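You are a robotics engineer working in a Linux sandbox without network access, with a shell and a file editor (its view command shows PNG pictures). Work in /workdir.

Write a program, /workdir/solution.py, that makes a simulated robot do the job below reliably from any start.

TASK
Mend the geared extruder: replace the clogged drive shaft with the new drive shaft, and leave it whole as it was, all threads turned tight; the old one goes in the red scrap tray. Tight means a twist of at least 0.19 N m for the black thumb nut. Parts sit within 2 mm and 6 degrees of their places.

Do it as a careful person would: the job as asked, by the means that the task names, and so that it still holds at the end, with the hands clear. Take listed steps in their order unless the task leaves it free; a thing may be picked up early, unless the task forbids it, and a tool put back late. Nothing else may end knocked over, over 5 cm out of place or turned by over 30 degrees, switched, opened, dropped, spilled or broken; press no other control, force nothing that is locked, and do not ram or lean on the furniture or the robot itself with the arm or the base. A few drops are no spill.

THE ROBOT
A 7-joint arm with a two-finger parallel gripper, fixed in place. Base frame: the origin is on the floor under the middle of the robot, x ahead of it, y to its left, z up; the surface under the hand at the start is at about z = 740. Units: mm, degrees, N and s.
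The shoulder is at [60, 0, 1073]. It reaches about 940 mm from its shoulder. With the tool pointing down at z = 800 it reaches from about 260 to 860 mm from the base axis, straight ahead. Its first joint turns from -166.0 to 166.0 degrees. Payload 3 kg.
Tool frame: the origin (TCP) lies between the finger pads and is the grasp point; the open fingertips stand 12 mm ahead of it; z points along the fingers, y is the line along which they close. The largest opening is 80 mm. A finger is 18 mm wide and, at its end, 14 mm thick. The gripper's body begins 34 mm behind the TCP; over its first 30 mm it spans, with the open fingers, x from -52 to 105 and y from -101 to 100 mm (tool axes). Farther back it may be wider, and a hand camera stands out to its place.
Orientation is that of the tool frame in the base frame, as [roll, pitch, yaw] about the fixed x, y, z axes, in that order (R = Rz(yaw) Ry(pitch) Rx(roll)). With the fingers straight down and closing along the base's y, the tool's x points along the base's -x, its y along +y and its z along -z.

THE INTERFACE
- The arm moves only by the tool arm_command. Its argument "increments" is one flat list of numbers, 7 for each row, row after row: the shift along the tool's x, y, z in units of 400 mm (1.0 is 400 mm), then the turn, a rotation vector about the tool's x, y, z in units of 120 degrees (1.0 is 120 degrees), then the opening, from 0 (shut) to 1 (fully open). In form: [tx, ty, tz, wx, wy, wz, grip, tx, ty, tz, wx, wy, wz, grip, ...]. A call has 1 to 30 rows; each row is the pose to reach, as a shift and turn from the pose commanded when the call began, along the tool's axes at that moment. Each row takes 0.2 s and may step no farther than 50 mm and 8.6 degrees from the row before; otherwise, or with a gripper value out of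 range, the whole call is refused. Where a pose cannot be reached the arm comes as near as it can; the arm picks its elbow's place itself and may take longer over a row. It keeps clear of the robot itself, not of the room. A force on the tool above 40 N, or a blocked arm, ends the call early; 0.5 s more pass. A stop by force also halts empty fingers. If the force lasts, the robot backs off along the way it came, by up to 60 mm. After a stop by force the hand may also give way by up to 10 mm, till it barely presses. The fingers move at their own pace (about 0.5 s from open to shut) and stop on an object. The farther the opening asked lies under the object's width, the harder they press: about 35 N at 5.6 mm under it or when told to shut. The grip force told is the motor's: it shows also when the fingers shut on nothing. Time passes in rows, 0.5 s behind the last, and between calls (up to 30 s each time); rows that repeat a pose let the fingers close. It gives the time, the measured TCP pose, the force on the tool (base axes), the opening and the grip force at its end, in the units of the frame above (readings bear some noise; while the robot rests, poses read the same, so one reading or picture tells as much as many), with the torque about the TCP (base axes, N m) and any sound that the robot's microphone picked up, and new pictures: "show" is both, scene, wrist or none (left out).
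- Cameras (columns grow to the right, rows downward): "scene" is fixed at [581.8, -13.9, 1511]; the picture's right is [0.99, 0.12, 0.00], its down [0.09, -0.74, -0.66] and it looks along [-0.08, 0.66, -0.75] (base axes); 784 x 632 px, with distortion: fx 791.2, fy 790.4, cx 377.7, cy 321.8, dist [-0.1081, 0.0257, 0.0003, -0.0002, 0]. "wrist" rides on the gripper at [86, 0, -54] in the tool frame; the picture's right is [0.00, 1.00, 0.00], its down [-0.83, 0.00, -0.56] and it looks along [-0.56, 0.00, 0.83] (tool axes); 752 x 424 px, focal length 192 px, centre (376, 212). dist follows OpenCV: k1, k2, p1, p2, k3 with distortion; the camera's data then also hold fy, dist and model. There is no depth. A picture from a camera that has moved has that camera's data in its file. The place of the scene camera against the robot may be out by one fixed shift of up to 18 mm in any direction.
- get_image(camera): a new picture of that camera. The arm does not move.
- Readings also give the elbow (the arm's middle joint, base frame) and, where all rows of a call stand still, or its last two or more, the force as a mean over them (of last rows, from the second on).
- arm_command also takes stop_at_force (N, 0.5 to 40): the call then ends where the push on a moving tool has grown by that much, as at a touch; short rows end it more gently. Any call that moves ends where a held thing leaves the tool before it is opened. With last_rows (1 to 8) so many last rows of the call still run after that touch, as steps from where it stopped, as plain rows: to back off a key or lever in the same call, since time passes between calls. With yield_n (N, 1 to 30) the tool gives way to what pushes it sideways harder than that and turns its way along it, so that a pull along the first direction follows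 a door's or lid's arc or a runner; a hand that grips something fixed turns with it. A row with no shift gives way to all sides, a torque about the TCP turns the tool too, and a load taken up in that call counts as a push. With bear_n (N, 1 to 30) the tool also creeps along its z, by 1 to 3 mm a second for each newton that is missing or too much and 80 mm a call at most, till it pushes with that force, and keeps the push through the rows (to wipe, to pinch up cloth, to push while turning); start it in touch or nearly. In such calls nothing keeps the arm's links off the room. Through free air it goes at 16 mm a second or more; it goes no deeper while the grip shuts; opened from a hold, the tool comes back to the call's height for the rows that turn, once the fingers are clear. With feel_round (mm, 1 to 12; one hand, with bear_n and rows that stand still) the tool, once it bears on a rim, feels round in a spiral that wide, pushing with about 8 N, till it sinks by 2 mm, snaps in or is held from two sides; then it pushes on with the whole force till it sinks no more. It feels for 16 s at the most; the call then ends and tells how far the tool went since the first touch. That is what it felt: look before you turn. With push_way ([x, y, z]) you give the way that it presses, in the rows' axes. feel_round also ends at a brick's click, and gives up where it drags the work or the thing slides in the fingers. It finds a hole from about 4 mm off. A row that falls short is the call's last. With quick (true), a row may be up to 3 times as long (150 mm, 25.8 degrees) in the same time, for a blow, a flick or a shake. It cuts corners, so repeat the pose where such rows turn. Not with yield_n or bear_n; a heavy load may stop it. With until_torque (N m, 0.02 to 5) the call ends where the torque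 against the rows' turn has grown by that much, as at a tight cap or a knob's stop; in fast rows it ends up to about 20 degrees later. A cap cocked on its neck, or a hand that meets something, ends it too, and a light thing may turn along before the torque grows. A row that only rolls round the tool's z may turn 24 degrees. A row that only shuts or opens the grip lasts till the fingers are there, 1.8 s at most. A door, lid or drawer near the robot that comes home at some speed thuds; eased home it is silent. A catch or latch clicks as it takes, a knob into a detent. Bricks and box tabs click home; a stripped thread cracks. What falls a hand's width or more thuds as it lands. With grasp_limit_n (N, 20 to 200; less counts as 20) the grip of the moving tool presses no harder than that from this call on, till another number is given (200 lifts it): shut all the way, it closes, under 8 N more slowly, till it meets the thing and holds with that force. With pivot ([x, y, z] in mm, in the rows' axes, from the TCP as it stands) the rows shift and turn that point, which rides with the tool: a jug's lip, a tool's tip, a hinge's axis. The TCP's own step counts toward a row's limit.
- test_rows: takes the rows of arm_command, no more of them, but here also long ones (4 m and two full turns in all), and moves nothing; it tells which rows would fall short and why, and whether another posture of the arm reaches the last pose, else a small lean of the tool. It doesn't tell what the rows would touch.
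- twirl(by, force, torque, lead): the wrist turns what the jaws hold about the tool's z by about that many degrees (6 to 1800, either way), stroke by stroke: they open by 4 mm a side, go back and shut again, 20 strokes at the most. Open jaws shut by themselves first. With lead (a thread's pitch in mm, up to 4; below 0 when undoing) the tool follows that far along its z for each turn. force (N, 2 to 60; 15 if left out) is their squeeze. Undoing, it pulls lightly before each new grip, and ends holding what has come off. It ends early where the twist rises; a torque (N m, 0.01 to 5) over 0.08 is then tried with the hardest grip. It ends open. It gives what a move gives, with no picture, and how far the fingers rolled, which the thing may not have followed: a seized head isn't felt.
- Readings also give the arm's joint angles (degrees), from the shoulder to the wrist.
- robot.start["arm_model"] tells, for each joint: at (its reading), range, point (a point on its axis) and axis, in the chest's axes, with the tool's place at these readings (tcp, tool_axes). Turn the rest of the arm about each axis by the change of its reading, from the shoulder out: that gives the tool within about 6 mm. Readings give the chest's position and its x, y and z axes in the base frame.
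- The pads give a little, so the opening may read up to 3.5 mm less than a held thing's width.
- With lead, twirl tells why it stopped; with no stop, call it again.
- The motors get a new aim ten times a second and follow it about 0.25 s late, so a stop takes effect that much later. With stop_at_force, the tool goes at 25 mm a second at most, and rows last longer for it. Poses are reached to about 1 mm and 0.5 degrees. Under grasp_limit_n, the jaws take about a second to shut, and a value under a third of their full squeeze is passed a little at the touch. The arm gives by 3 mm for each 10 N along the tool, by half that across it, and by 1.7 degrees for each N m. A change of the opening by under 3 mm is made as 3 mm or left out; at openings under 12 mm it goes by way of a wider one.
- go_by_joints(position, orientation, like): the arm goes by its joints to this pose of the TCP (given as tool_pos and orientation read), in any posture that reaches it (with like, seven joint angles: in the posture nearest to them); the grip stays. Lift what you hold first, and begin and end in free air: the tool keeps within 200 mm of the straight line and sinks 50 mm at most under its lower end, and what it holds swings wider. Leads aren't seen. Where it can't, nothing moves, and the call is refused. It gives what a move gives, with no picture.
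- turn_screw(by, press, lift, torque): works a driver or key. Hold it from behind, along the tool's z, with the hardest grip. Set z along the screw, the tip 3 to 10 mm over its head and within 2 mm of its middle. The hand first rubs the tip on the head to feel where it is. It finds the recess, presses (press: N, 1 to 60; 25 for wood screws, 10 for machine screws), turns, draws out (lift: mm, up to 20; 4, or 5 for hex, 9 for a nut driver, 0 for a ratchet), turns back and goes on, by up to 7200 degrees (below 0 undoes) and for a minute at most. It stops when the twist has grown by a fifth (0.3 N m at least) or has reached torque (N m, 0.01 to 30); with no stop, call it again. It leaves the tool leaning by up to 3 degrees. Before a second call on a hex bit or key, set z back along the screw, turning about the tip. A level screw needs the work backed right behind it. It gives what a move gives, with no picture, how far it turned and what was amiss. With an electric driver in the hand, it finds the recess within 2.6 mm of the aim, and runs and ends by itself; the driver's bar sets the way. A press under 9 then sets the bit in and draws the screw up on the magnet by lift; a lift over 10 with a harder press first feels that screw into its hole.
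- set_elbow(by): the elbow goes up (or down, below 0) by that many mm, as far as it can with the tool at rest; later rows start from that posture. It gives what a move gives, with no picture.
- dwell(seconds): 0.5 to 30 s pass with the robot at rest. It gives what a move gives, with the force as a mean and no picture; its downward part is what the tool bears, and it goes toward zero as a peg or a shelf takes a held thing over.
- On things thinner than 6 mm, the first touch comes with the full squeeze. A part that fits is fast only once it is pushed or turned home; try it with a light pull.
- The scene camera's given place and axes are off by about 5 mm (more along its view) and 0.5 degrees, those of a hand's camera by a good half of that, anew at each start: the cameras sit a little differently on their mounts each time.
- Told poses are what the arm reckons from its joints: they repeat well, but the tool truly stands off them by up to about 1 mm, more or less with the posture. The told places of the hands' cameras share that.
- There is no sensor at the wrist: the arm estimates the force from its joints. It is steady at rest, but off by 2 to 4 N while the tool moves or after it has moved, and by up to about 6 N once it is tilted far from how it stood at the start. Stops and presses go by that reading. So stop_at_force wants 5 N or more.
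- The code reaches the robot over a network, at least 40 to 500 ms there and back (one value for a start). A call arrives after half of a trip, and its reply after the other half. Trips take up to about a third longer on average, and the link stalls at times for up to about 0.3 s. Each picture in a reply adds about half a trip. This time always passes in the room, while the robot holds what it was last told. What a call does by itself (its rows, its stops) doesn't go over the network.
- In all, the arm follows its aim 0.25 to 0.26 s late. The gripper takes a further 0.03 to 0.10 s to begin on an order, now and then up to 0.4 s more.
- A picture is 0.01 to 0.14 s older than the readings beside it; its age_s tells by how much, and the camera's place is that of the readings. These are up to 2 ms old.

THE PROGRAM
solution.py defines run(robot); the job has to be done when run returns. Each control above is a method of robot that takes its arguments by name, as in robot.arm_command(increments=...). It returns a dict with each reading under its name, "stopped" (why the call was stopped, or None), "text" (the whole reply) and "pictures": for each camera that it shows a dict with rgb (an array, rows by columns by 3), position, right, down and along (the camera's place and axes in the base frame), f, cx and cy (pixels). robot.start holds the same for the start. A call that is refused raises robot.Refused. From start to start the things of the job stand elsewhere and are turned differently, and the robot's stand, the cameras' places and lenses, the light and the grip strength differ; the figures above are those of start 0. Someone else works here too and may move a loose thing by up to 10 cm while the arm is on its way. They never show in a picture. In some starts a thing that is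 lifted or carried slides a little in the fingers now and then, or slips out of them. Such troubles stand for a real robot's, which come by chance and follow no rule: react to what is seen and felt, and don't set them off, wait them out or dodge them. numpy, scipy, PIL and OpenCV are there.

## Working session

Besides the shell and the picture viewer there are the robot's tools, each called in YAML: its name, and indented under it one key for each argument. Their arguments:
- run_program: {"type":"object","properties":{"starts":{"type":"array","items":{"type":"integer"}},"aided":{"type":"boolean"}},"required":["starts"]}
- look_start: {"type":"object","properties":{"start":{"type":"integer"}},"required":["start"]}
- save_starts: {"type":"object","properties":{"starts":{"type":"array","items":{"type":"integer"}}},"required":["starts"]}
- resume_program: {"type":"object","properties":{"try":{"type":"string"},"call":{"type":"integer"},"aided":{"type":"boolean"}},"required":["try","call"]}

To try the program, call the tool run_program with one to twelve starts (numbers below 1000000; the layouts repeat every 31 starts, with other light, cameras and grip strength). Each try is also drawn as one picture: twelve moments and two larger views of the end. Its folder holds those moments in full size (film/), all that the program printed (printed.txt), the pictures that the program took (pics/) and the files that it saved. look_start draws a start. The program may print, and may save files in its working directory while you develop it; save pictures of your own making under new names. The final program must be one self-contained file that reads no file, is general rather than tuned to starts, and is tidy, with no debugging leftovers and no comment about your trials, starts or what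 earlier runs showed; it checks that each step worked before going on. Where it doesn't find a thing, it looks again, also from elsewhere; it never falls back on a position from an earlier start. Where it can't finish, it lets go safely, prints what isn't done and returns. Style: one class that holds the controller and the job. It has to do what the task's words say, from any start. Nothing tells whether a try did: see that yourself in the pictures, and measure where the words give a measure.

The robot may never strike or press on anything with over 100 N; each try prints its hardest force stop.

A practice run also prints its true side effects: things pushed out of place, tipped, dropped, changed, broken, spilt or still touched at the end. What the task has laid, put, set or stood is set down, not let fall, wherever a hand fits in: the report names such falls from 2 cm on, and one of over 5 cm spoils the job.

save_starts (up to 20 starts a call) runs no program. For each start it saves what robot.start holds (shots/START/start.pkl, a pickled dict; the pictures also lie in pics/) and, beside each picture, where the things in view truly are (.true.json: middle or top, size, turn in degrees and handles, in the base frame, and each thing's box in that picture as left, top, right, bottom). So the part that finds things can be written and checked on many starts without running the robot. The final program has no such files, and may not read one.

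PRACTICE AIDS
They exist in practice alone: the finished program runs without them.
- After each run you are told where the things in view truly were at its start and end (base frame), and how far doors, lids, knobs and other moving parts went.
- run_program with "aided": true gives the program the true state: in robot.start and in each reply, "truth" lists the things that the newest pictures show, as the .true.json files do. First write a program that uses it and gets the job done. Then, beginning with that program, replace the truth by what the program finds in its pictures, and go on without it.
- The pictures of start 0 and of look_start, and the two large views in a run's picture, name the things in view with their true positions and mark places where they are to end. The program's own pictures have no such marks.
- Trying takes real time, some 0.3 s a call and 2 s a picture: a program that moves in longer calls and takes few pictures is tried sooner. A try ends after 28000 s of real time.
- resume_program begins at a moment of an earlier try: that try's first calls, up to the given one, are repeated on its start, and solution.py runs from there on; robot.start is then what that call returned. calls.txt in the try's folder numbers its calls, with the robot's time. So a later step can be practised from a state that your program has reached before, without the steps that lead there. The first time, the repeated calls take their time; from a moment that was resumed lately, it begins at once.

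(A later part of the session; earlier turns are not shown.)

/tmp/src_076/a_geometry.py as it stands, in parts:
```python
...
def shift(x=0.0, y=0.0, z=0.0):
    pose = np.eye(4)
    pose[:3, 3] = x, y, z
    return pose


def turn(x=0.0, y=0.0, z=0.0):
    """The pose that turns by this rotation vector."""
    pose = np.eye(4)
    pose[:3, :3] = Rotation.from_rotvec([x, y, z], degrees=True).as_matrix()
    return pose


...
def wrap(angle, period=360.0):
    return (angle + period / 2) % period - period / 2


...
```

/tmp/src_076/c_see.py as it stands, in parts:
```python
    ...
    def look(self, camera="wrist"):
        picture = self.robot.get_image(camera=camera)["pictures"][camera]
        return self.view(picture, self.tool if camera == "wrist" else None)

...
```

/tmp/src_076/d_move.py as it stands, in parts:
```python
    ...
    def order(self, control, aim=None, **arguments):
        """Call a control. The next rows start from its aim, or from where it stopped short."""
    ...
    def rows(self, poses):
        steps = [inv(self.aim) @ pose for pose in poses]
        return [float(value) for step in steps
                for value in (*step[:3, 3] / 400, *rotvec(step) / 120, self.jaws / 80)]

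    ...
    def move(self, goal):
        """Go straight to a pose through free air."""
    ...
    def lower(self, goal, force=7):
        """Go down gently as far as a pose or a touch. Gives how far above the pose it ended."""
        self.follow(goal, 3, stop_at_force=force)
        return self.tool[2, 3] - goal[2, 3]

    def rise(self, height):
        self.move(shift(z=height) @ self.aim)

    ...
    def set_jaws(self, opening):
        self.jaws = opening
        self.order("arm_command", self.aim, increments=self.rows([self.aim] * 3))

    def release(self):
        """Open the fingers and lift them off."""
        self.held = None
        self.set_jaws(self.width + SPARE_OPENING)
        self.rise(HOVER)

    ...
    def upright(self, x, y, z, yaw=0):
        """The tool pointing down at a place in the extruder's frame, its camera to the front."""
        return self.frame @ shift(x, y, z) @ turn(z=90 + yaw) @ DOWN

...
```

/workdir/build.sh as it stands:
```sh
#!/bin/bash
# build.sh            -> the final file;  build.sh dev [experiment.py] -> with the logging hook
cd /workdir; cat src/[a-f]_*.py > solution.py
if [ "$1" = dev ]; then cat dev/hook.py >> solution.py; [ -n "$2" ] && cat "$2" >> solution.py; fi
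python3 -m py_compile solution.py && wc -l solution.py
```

View /tmp/ends_076.png

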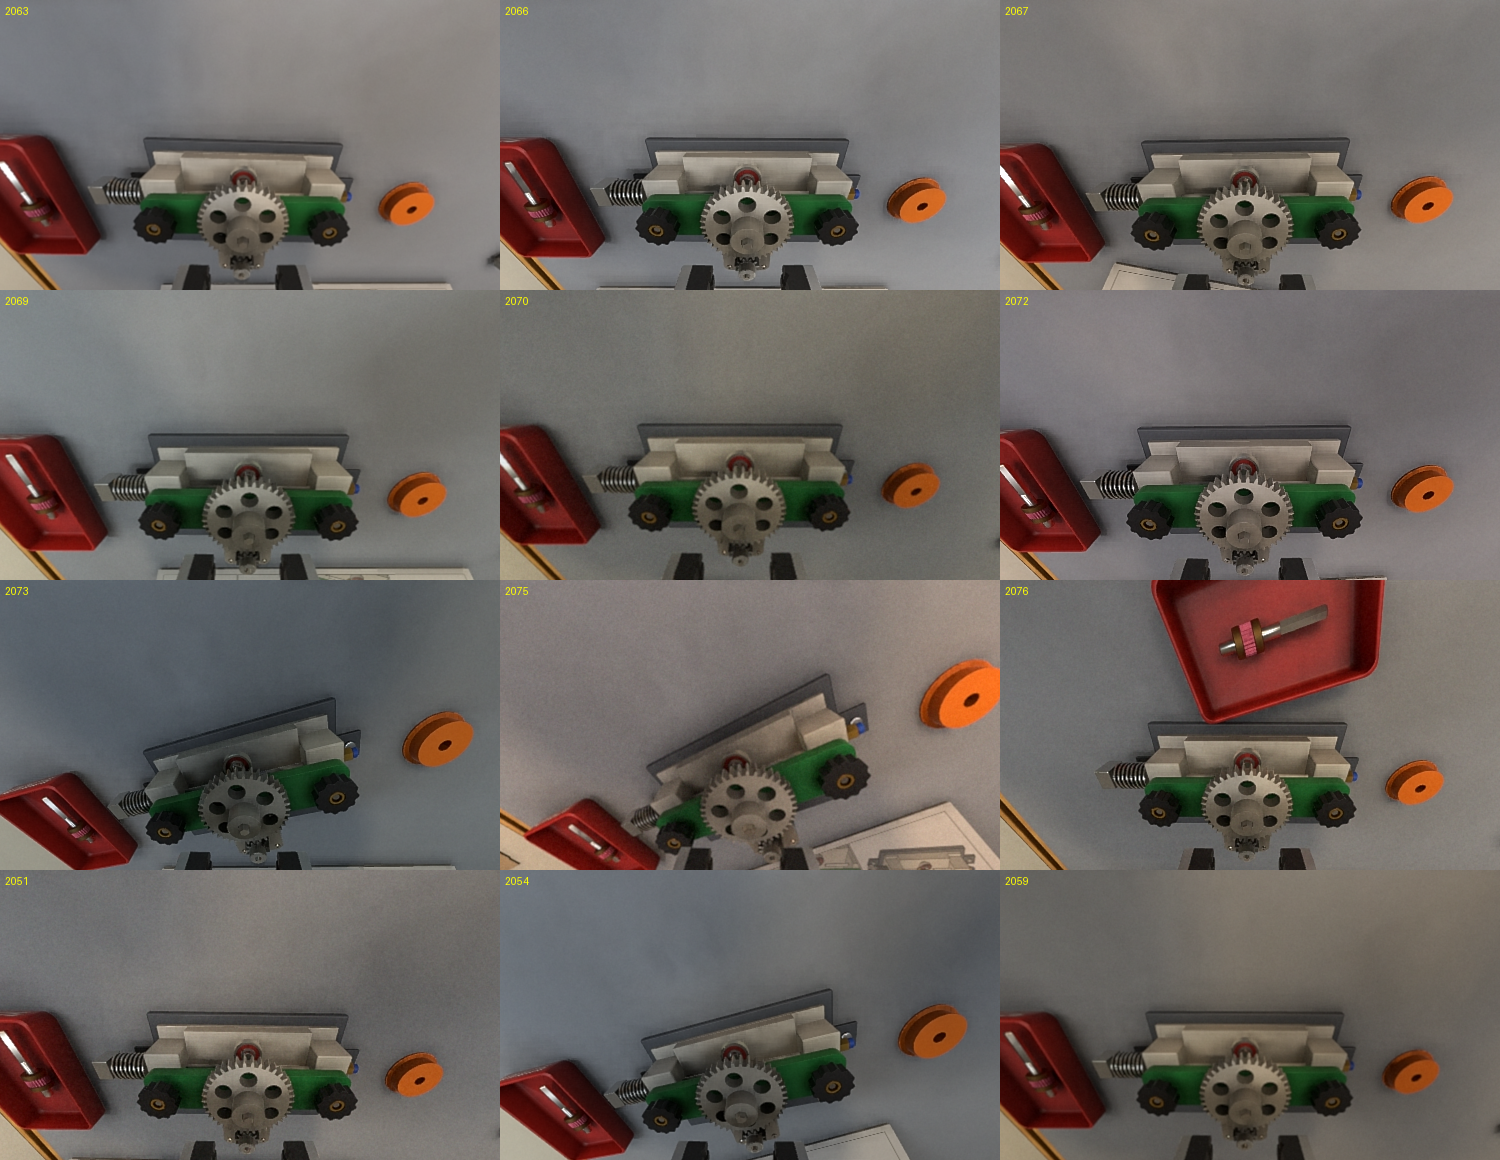

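View /tmp/scenes_076.png

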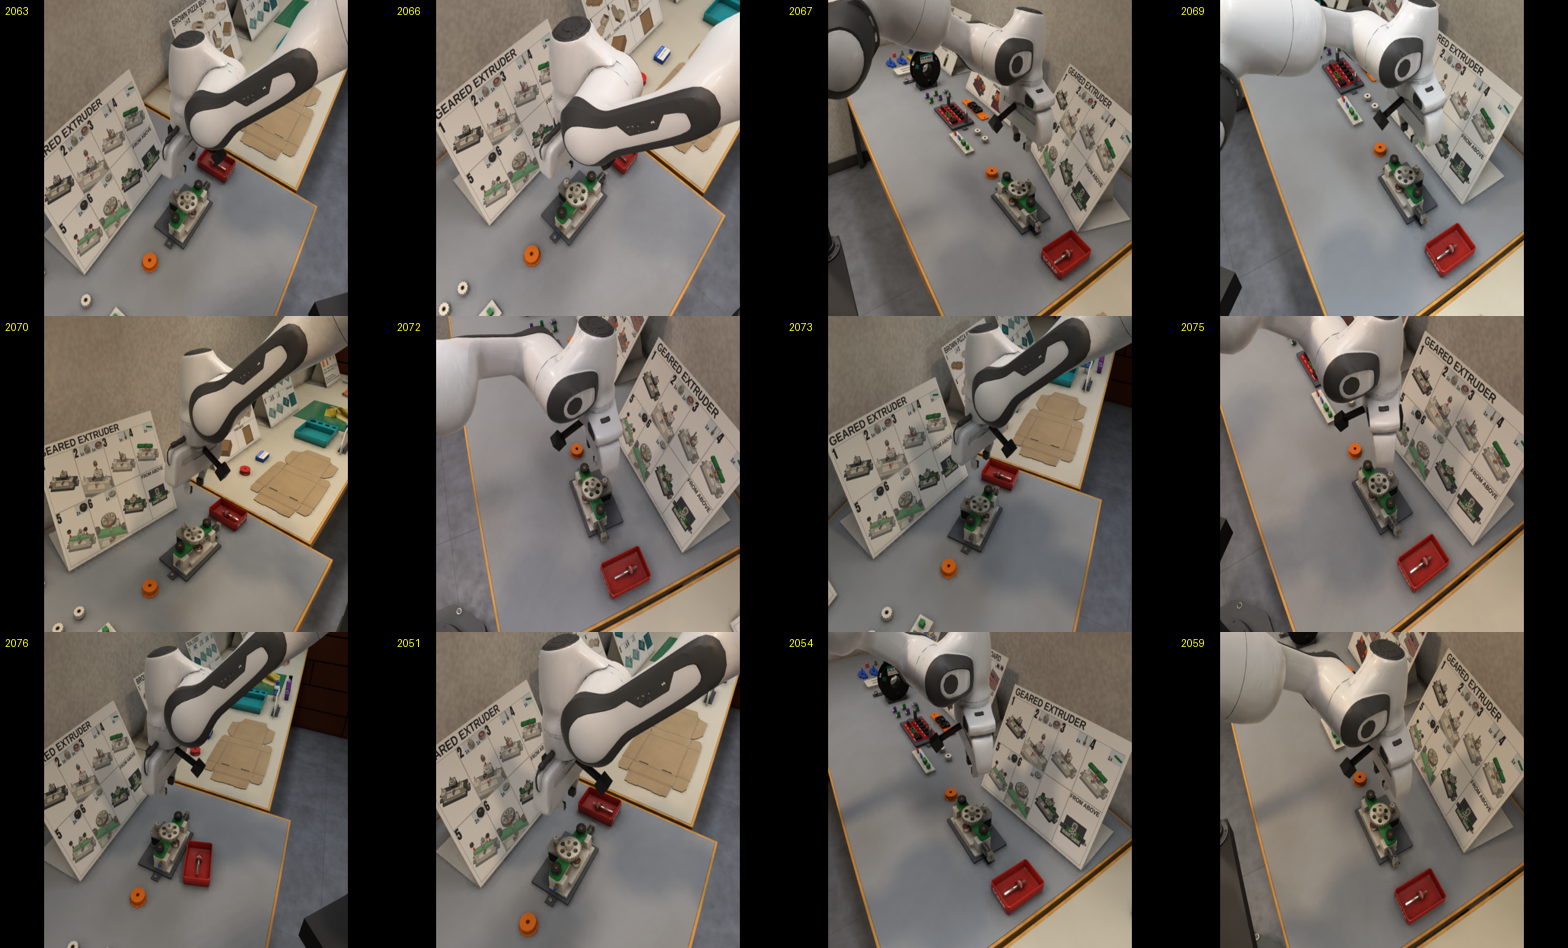

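```bash
cd /workdir; cat > dev/twist_exp.py <<'E'


def EXPERIMENT(m, r):
    import builtins
    def nuts():
        m.look()
        return sorted([t for t in r.truth if 'black thumb' in t['name']], key=lambda t: t['centre'][0])
    m.look(); T = {t['name']: t for t in r.truth}
    c = T['green bearing cover']
    m.frame = shift(*c['centre'][:2], 740) @ turn(z=c['yaw'])
    m.jaws = 41; m.width = 27
    for i, x in enumerate((-61.5, 61.5)):
        goal = m.upright(x, 0, 70)
        m.move(shift(z=60) @ goal)
        n = nuts()[i]; y0 = n['yaw']
        goal[:2, 3] = n['centre'][:2]
        m.move(shift(z=36) @ goal); m.lower(goal); m.set_jaws(0)
        base = m.order('dwell', m.aim, seconds=0.6)['wrist_torque'][2]
        seen = []
        for k in range(12):
            poses = [m.aim @ turn(z=1.0 * (j + 1)) for j in range(2)]
            o = m.order('arm_command', poses[-1], increments=m.rows(poses))
            seen.append(round(o['wrist_torque'][2] - base, 2))
            if abs(seen[-1]) > 0.26: break
        m.release(); m.rise(30)
        builtins.print('nut', i, 'twist per 2 deg of hand', seen, 'true turn of nut', round(wrap(nuts()[i]['yaw'] - y0), 1))
E
./build.sh dev dev/twist_exp.py; tail -3 dev/hook.py; for s in 2054 2067 2072; do tail -1 runs/076_start$s/calls.txt; done
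```

```text
1457 solution.py
    try: EXPERIMENT(r.m, r) if 'EXPERIMENT' in globals() else r.m.run()
    except Exception: print(traceback.format_exc()[-900:])
    print('t', r.t, 'calls', r.n, 'cpu', round(time.process_time()))
274 1191.7 s arm_command
266 1223.0 s arm_command
261 1165.3 s arm_command
```

resume_program:
  try: "076_start2054"
  call: 274
  aided: true

```text
start 2054: the program ran to its end; ended at 1227 s after 25 calls; force stops 1, the hardest at 40 N; side effects: none; picture: runs/077_start2054/film.png
truly, at the start (base frame, mm): idler bearing middle [100.0, 668.0, 775.0], turned 0.0 degrees; new drive shaft middle [177.0, 781.0, 775.0], turned -68.0 degrees; green bearing cover middle [100.0, 690.0, 791.0], turned 0.0 degrees; small white gear middle [100.0, 731.0, 807.0], turned 90.0 degrees; big white gear middle [100.0, 690.0, 808.0], turned 0.0 degrees; black thumb nut middle [38.0, 690.0, 803.0], turned 0.0 degrees; black thumb nut middle [162.0, 690.0, 803.0], turned 0.0 degrees; clogged drive shaft middle [100.0, 690.0, 790.0], turned 0.0 degrees; red scrap tray top [305.0, 705.0, 744.0], turned 0.0 degrees; narrow terminal block middle [-226.0, 690.0, 754.0], turned 0.0 degrees; wide terminal block middle [-260.0, 690.0, 754.0], turned 0.0 degrees; orange shaft holder middle [-70.0, 705.0, 747.0], turned 0.0 degrees; blue fuse middle [-298.0, 690.0, 753.0], turned 0.0 degrees; white plug holder middle [-280.0, 690.0, 745.0], turned 0.0 degrees
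truly, at the end (base frame, mm): idler bearing middle [100.0, 668.0, 775.0], turned 0.0 degrees; new drive shaft middle [100.0, 690.0, 790.0], turned -60.0 degrees; green bearing cover middle [100.0, 690.0, 791.0], turned 0.0 degrees; small white gear middle [100.0, 731.0, 807.0], turned 90.0 degrees; big white gear middle [100.0, 690.0, 808.0], turned -1.0 degrees; black thumb nut middle [38.0, 690.0, 803.0], turned 139.0 degrees; black thumb nut middle [162.0, 690.0, 803.0], turned -129.0 degrees; clogged drive shaft middle [304.0, 697.0, 753.0], turned -1.0 degrees; red scrap tray top [305.0, 705.0, 744.0], turned 0.0 degrees; red scrap tray middle [305.0, 705.0, 754.0], turned 0.0 degrees; leaflet middle [139.0, 949.0, 873.0], turned 9.0 degrees; orange shaft holder middle [-70.0, 705.0, 747.0], turned 0.0 degrees; brown pizza box inner wall middle [480.0, 610.0, 741.0], turned to 0.0 degrees (shut 90.0, open 0.0); brown pizza box wall top middle [507.0, 610.0, 741.0], turned to -0.0 degrees (shut 90.0, open 0.0); brown pizza box left front ear middle [534.0, 716.0, 741.0], turned to -0.0 degrees (shut 90.0, open 0.0); brown pizza box front wall middle [535.0, 610.0, 741.0], turned to -0.0 degrees (shut 90.0, open 0.0)
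truly, parts that move: brown pizza box inner wall turns from 90 (shut) to 0 (open) degrees: 0 at the start, 0 to 0 on the way, 0 at the end; brown pizza box wall top turns from 90 (shut) to 0 (open) degrees: -0 at the start, -0 to -0 on the way, -0 at the end; brown pizza box right front ear turns from 90 (shut) to 0 (open) degrees: -0 at the start, -0 to -0 on the way, -0 at the end; brown pizza box left front ear turns from 90 (shut) to 0 (open) degrees: -0 at the start, -0 to -0 on the way, -0 at the end; brown pizza box front wall turns from 90 (shut) to 0 (open) degrees: -0 at the start, -0 to -0 on the way, -0 at the end
nut 0 twist per 2 deg of hand [0.2, 0.23, 0.29] true turn of nut -1.0
nut 1 twist per 2 deg of hand [0.42] true turn of nut 0.0
t 1226.3 calls 25 cpu 1
```

resume_program:
  try: "076_start2072"
  call: 261
  aided: true

```text
start 2072: the program ran to its end; ended at 1197 s after 23 calls; force stops 0; side effects: none; picture: runs/078_start2072/film.png
truly, at the start (base frame, mm): idler bearing middle [0.0, 718.0, 775.0], turned 0.0 degrees; new drive shaft middle [121.0, 674.0, 775.0], turned -22.0 degrees; green bearing cover middle [0.0, 740.0, 791.0], turned 0.0 degrees; small white gear middle [0.0, 781.0, 807.0], turned 90.0 degrees; big white gear middle [0.0, 740.0, 808.0], turned 0.0 degrees; black thumb nut middle [-62.0, 740.0, 803.0], turned 0.0 degrees; black thumb nut middle [62.0, 740.0, 803.0], turned 0.0 degrees; clogged drive shaft middle [0.0, 740.0, 790.0], turned 0.0 degrees; red scrap tray top [205.0, 755.0, 744.0], turned 0.0 degrees; orange shaft holder middle [-170.0, 755.0, 747.0], turned 0.0 degrees; narrow terminal block middle [-326.0, 740.0, 754.0], turned 0.0 degrees
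truly, at the end (base frame, mm): idler bearing middle [0.0, 718.0, 775.0], turned 0.0 degrees; new drive shaft middle [1.0, 740.0, 790.0], turned 0.0 degrees; green bearing cover middle [0.0, 740.0, 791.0], turned 0.0 degrees; small white gear middle [0.0, 781.0, 807.0], turned 85.0 degrees; big white gear middle [1.0, 740.0, 808.0], turned 1.0 degrees; black thumb nut middle [-62.0, 740.0, 803.0], turned -158.0 degrees; black thumb nut middle [62.0, 740.0, 803.0], turned 140.0 degrees; clogged drive shaft middle [205.0, 756.0, 753.0], turned 0.0 degrees; red scrap tray top [205.0, 755.0, 744.0], turned 0.0 degrees; red scrap tray middle [205.0, 755.0, 754.0], turned 0.0 degrees; orange shaft holder middle [-170.0, 755.0, 747.0], turned 0.0 degrees; leaflet middle [7.0, 1011.0, 873.0], turned 5.0 degrees; brown pizza box inner wall middle [380.0, 660.0, 741.0], turned to 0.0 degrees (shut 90.0, open 0.0); brown pizza box wall top middle [407.0, 660.0, 741.0], turned to -0.0 degrees (shut 90.0, open 0.0); brown pizza box left front ear middle [434.0, 766.0, 741.0], turned to -0.0 degrees (shut 90.0, open 0.0); brown pizza box front wall middle [435.0, 660.0, 741.0], turned to -0.0 degrees (shut 90.0, open 0.0)
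truly, parts that move: brown pizza box inner wall turns from 90 (shut) to 0 (open) degrees: 0 at the start, 0 to 0 on the way, 0 at the end; brown pizza box wall top turns from 90 (shut) to 0 (open) degrees: -0 at the start, -0 to -0 on the way, -0 at the end; brown pizza box right front ear turns from 90 (shut) to 0 (open) degrees: -0 at the start, -0 to -0 on the way, -0 at the end; brown pizza box front wall turns from 90 (shut) to 0 (open) degrees: -0 at the start, -0 to -0 on the way, -0 at the end; brown pizza box left side turns from 90 (shut) to 0 (open) degrees: 0 at the start, 0 to 0 on the way, 0 at the end; brown pizza box left front ear turns from 90 (shut) to 0 (open) degrees: -0 at the start, -0 to -0 on the way, -0 at the end
nut 0 twist per 2 deg of hand [0.47] true turn of nut 0.0
nut 1 twist per 2 deg of hand [0.43] true turn of nut -1.0
t 1196.7 calls 23 cpu 1
```

resume_program:
  try: "076_start2067"
  call: 266
  aided: true

```text
start 2067: the program ran to its end; ended at 969 s after 34 calls; force stops 0; side effects: none; picture: runs/079_start2067/film.png
truly, at the start (base frame, mm): idler bearing middle [0.0, 718.0, 775.0], turned 0.0 degrees; new drive shaft middle [-43.0, 607.0, 775.0], turned 71.0 degrees; green bearing cover middle [0.0, 740.0, 791.0], turned 0.0 degrees; small white gear middle [0.0, 781.0, 807.0], turned 90.0 degrees; big white gear middle [0.0, 740.0, 808.0], turned 0.0 degrees; black thumb nut middle [-62.0, 740.0, 803.0], turned 0.0 degrees; black thumb nut middle [62.0, 740.0, 803.0], turned 0.0 degrees; clogged drive shaft middle [0.0, 740.0, 790.0], turned 0.0 degrees; red scrap tray top [205.0, 755.0, 744.0], turned 0.0 degrees
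truly, at the end (base frame, mm): idler bearing middle [0.0, 718.0, 775.0], turned 0.0 degrees; new drive shaft middle [0.0, 740.0, 790.0], turned 59.0 degrees; green bearing cover middle [0.0, 740.0, 791.0], turned 0.0 degrees; small white gear middle [0.0, 781.0, 807.0], turned 90.0 degrees; big white gear middle [-1.0, 470.0, 752.0], turned 1.0 degrees; black thumb nut middle [-62.0, 740.0, 803.0], turned 153.0 degrees; black thumb nut middle [120.0, 660.0, 747.0], turned -156.0 degrees; clogged drive shaft middle [207.0, 748.0, 753.0], turned -1.0 degrees; red scrap tray top [205.0, 755.0, 744.0], turned 0.0 degrees; red scrap tray middle [205.0, 755.0, 754.0], turned 0.0 degrees; brown pizza box inner wall middle [380.0, 660.0, 741.0], turned to 0.0 degrees (shut 90.0, open 0.0); brown pizza box wall top middle [407.0, 660.0, 741.0], turned to -0.0 degrees (shut 90.0, open 0.0); orange shaft holder middle [-170.0, 755.0, 747.0], turned 0.0 degrees; brown pizza box front wall middle [435.0, 660.0, 741.0], turned to -0.0 degrees (shut 90.0, open 0.0); brown pizza box left front ear middle [434.0, 766.0, 741.0], turned to -0.0 degrees (shut 90.0, open 0.0); brown pizza box right front ear middle [434.0, 554.0, 741.0], turned to -0.0 degrees (shut 90.0, open 0.0)
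truly, parts that move: brown pizza box inner wall turns from 90 (shut) to 0 (open) degrees: 0 at the start, 0 to 0 on the way, 0 at the end; brown pizza box right front ear turns from 90 (shut) to 0 (open) degrees: -0 at the start, -0 to -0 on the way, -0 at the end; brown pizza box left front ear turns from 90 (shut) to 0 (open) degrees: -0 at the start, -0 to -0 on the way, -0 at the end; brown pizza box front wall turns from 90 (shut) to 0 (open) degrees: -0 at the start, -0 to -0 on the way, -0 at the end; brown pizza box left side turns from 90 (shut) to 0 (open) degrees: 0 at the start, 0 to 0 on the way, 0 at the end; brown pizza box right side turns from 90 (shut) to 0 (open) degrees: 0 at the start, 0 to 0 on the way, 0 at the end; brown pizza box wall top turns from 90 (shut) to 0 (open) degrees: -0 at the start, -0 to -0 on the way, -0 at the end
nut 0 twist per 2 deg of hand [0.31] true turn of nut -1.0
nut 1 twist per 2 deg of hand [0.0, -0.04, -0.07, -0.03, -0.03, -0.01, -0.04, -0.05, -0.06, -0.01, 0.01, 0.03] true turn of nut 0.0
t 968.4 calls 34 cpu 1
```

```bash
cd /workdir; cp dev/final_076.py solution.py; md5sum solution.py; ls runs/079_start2067 runs/079_start2067/film; wc -l runs/079_start2067/calls.txt runs/076_start2067/calls.txt; paste <(cut -c1-30 runs/076_start2067/calls.txt) <(cut -c1-30 runs/079_start2067/calls.txt) | awk '{d=$2-$6; if (NR==1 || (d-p>1.0 || p-d>1.0)) print $0, "diff", d; p=d}' | head -30
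```

```text
12fb4e6aea6b46bceaef8f2a8e527447  solution.py
runs/079_start2067:
calls.txt
film
film.png
log.txt
pics
printed.txt
rec.pkl
solution.py

runs/079_start2067/film:
00_0s.png
01_17s.png
02_37s.png
03_70s.png
04_88s.png
05_262s.png
06_357s.png
07_486s.png
08_572s.png
09_728s.png
10_866s.png
11_969s.png
  300 runs/079_start2067/calls.txt
  266 runs/076_start2067/calls.txt
  566 total
1 11.0 s go_by_joints	1 3.6 s go_by_joints diff 7.4
180 822.2 s twirl	180 793.9 s twirl diff 28.3
188 843.0 s arm_command	188 807.5 s arm_command diff 35.5
196 862.3 s arm_command	196 817.4 s arm_command diff 44.9
220 941.0 s twirl	220 849.1 s twirl diff 91.9
222 991.6 s twirl	222 853.1 s twirl diff 138.5
224 1042.2 s twirl	224 857.0 s twirl diff 185.2
226 1102.4 s twirl	226 861.0 s twirl diff 241.4
228 1156.4 s twirl	228 868.5 s twirl diff 287.9
236 1174.6 s arm_command	236 884.0 s arm_command diff 290.6
244 1192.2 s arm_command	244 899.8 s arm_command diff 292.4
	267 930.6 s get_image diff 930.6
	268 932.9 s arm_command diff 932.9
	270 934.0 s arm_command diff 934
	271 937.3 s arm_command diff 937.3
	272 938.7 s arm_command diff 938.7
	273 939.9 s dwell diff 939.9
	275 942.2 s arm_command diff 942.2
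	279 945.9 s arm_command diff 945.9
	281 947.4 s arm_command diff 947.4
	282 950.8 s arm_command diff 950.8
	283 952.2 s arm_command diff 952.2
	284 953.4 s dwell diff 953.4
	297 966.4 s arm_command diff 966.4
```

View /workdir/runs/079_start2067/film.png

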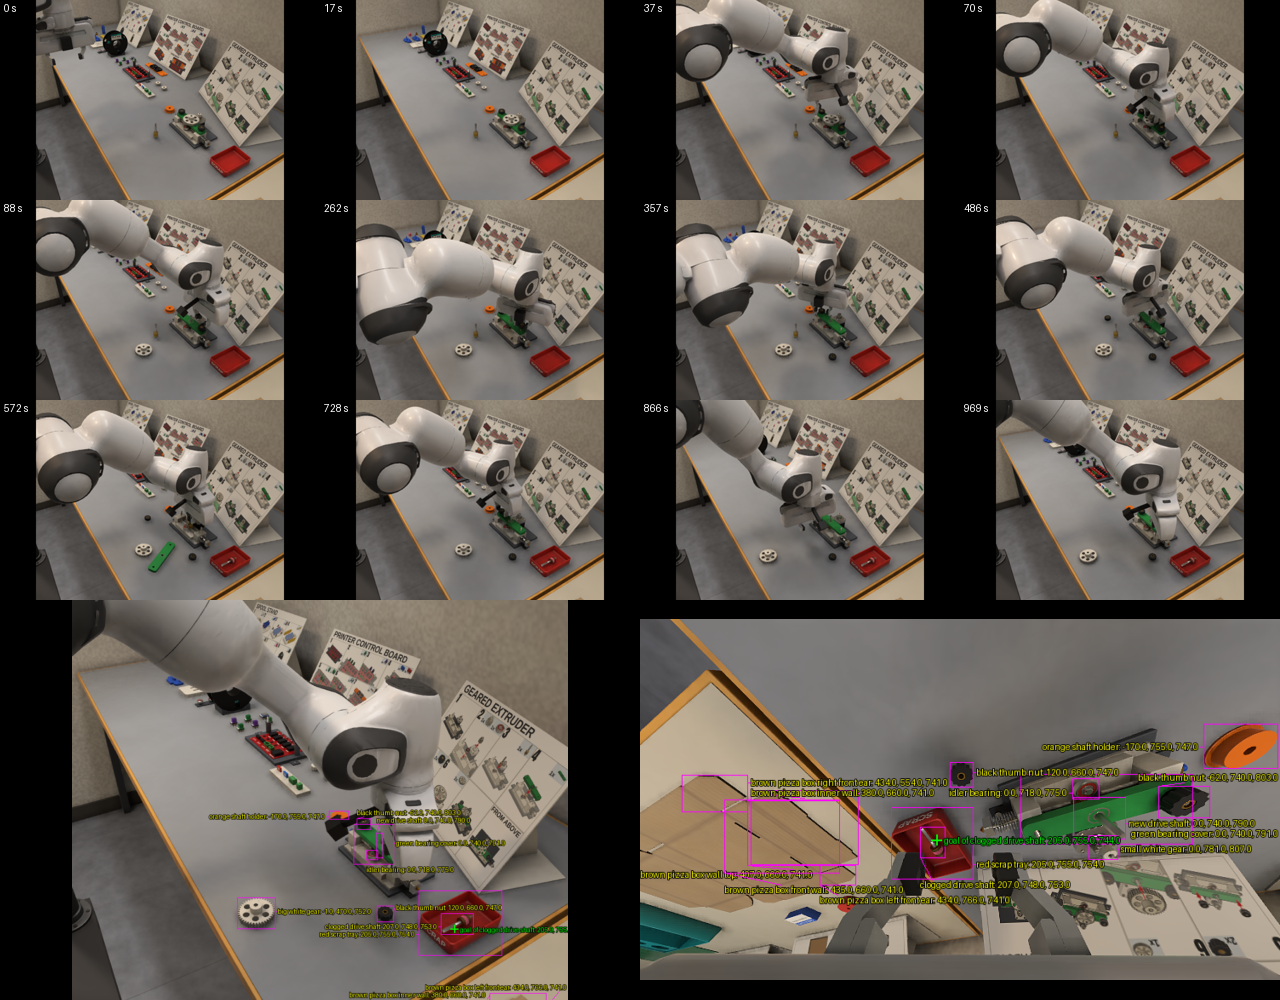

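View /workdir/runs/076_start2067/film.png

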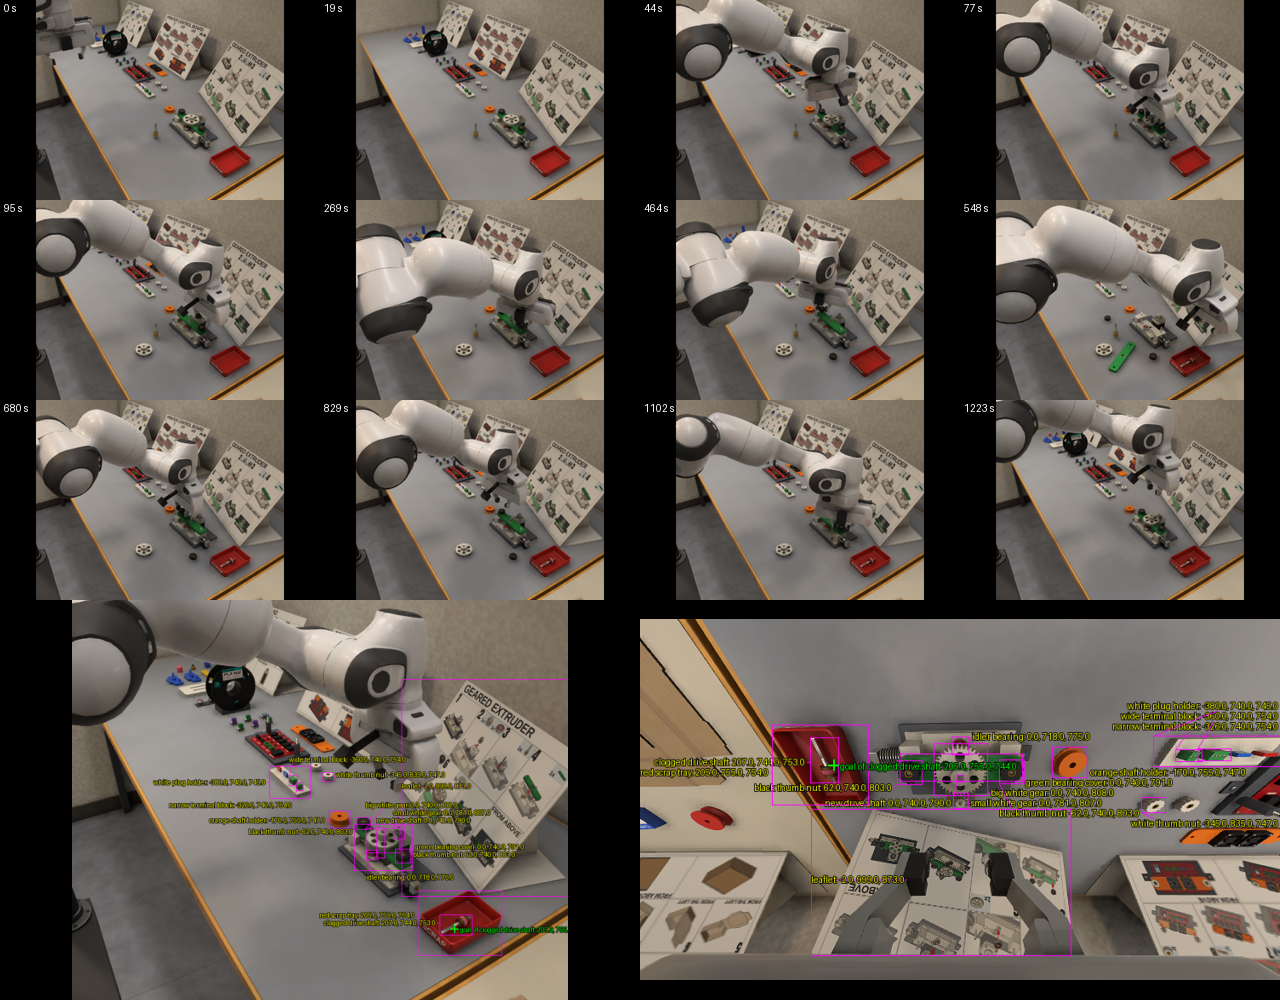

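```bash
cd /workdir; md5sum solution.py dev/final_076.py runs/076_start2059/solution.py; python3 -m py_compile solution.py && echo compiles; grep -n -i -E "open\(|pickle|truth|EXPERIMENT|debug|/workdir" solution.py
```

```text
12fb4e6aea6b46bceaef8f2a8e527447  solution.py
12fb4e6aea6b46bceaef8f2a8e527447  dev/final_076.py
12fb4e6aea6b46bceaef8f2a8e527447  runs/076_start2059/solution.py
compiles
```

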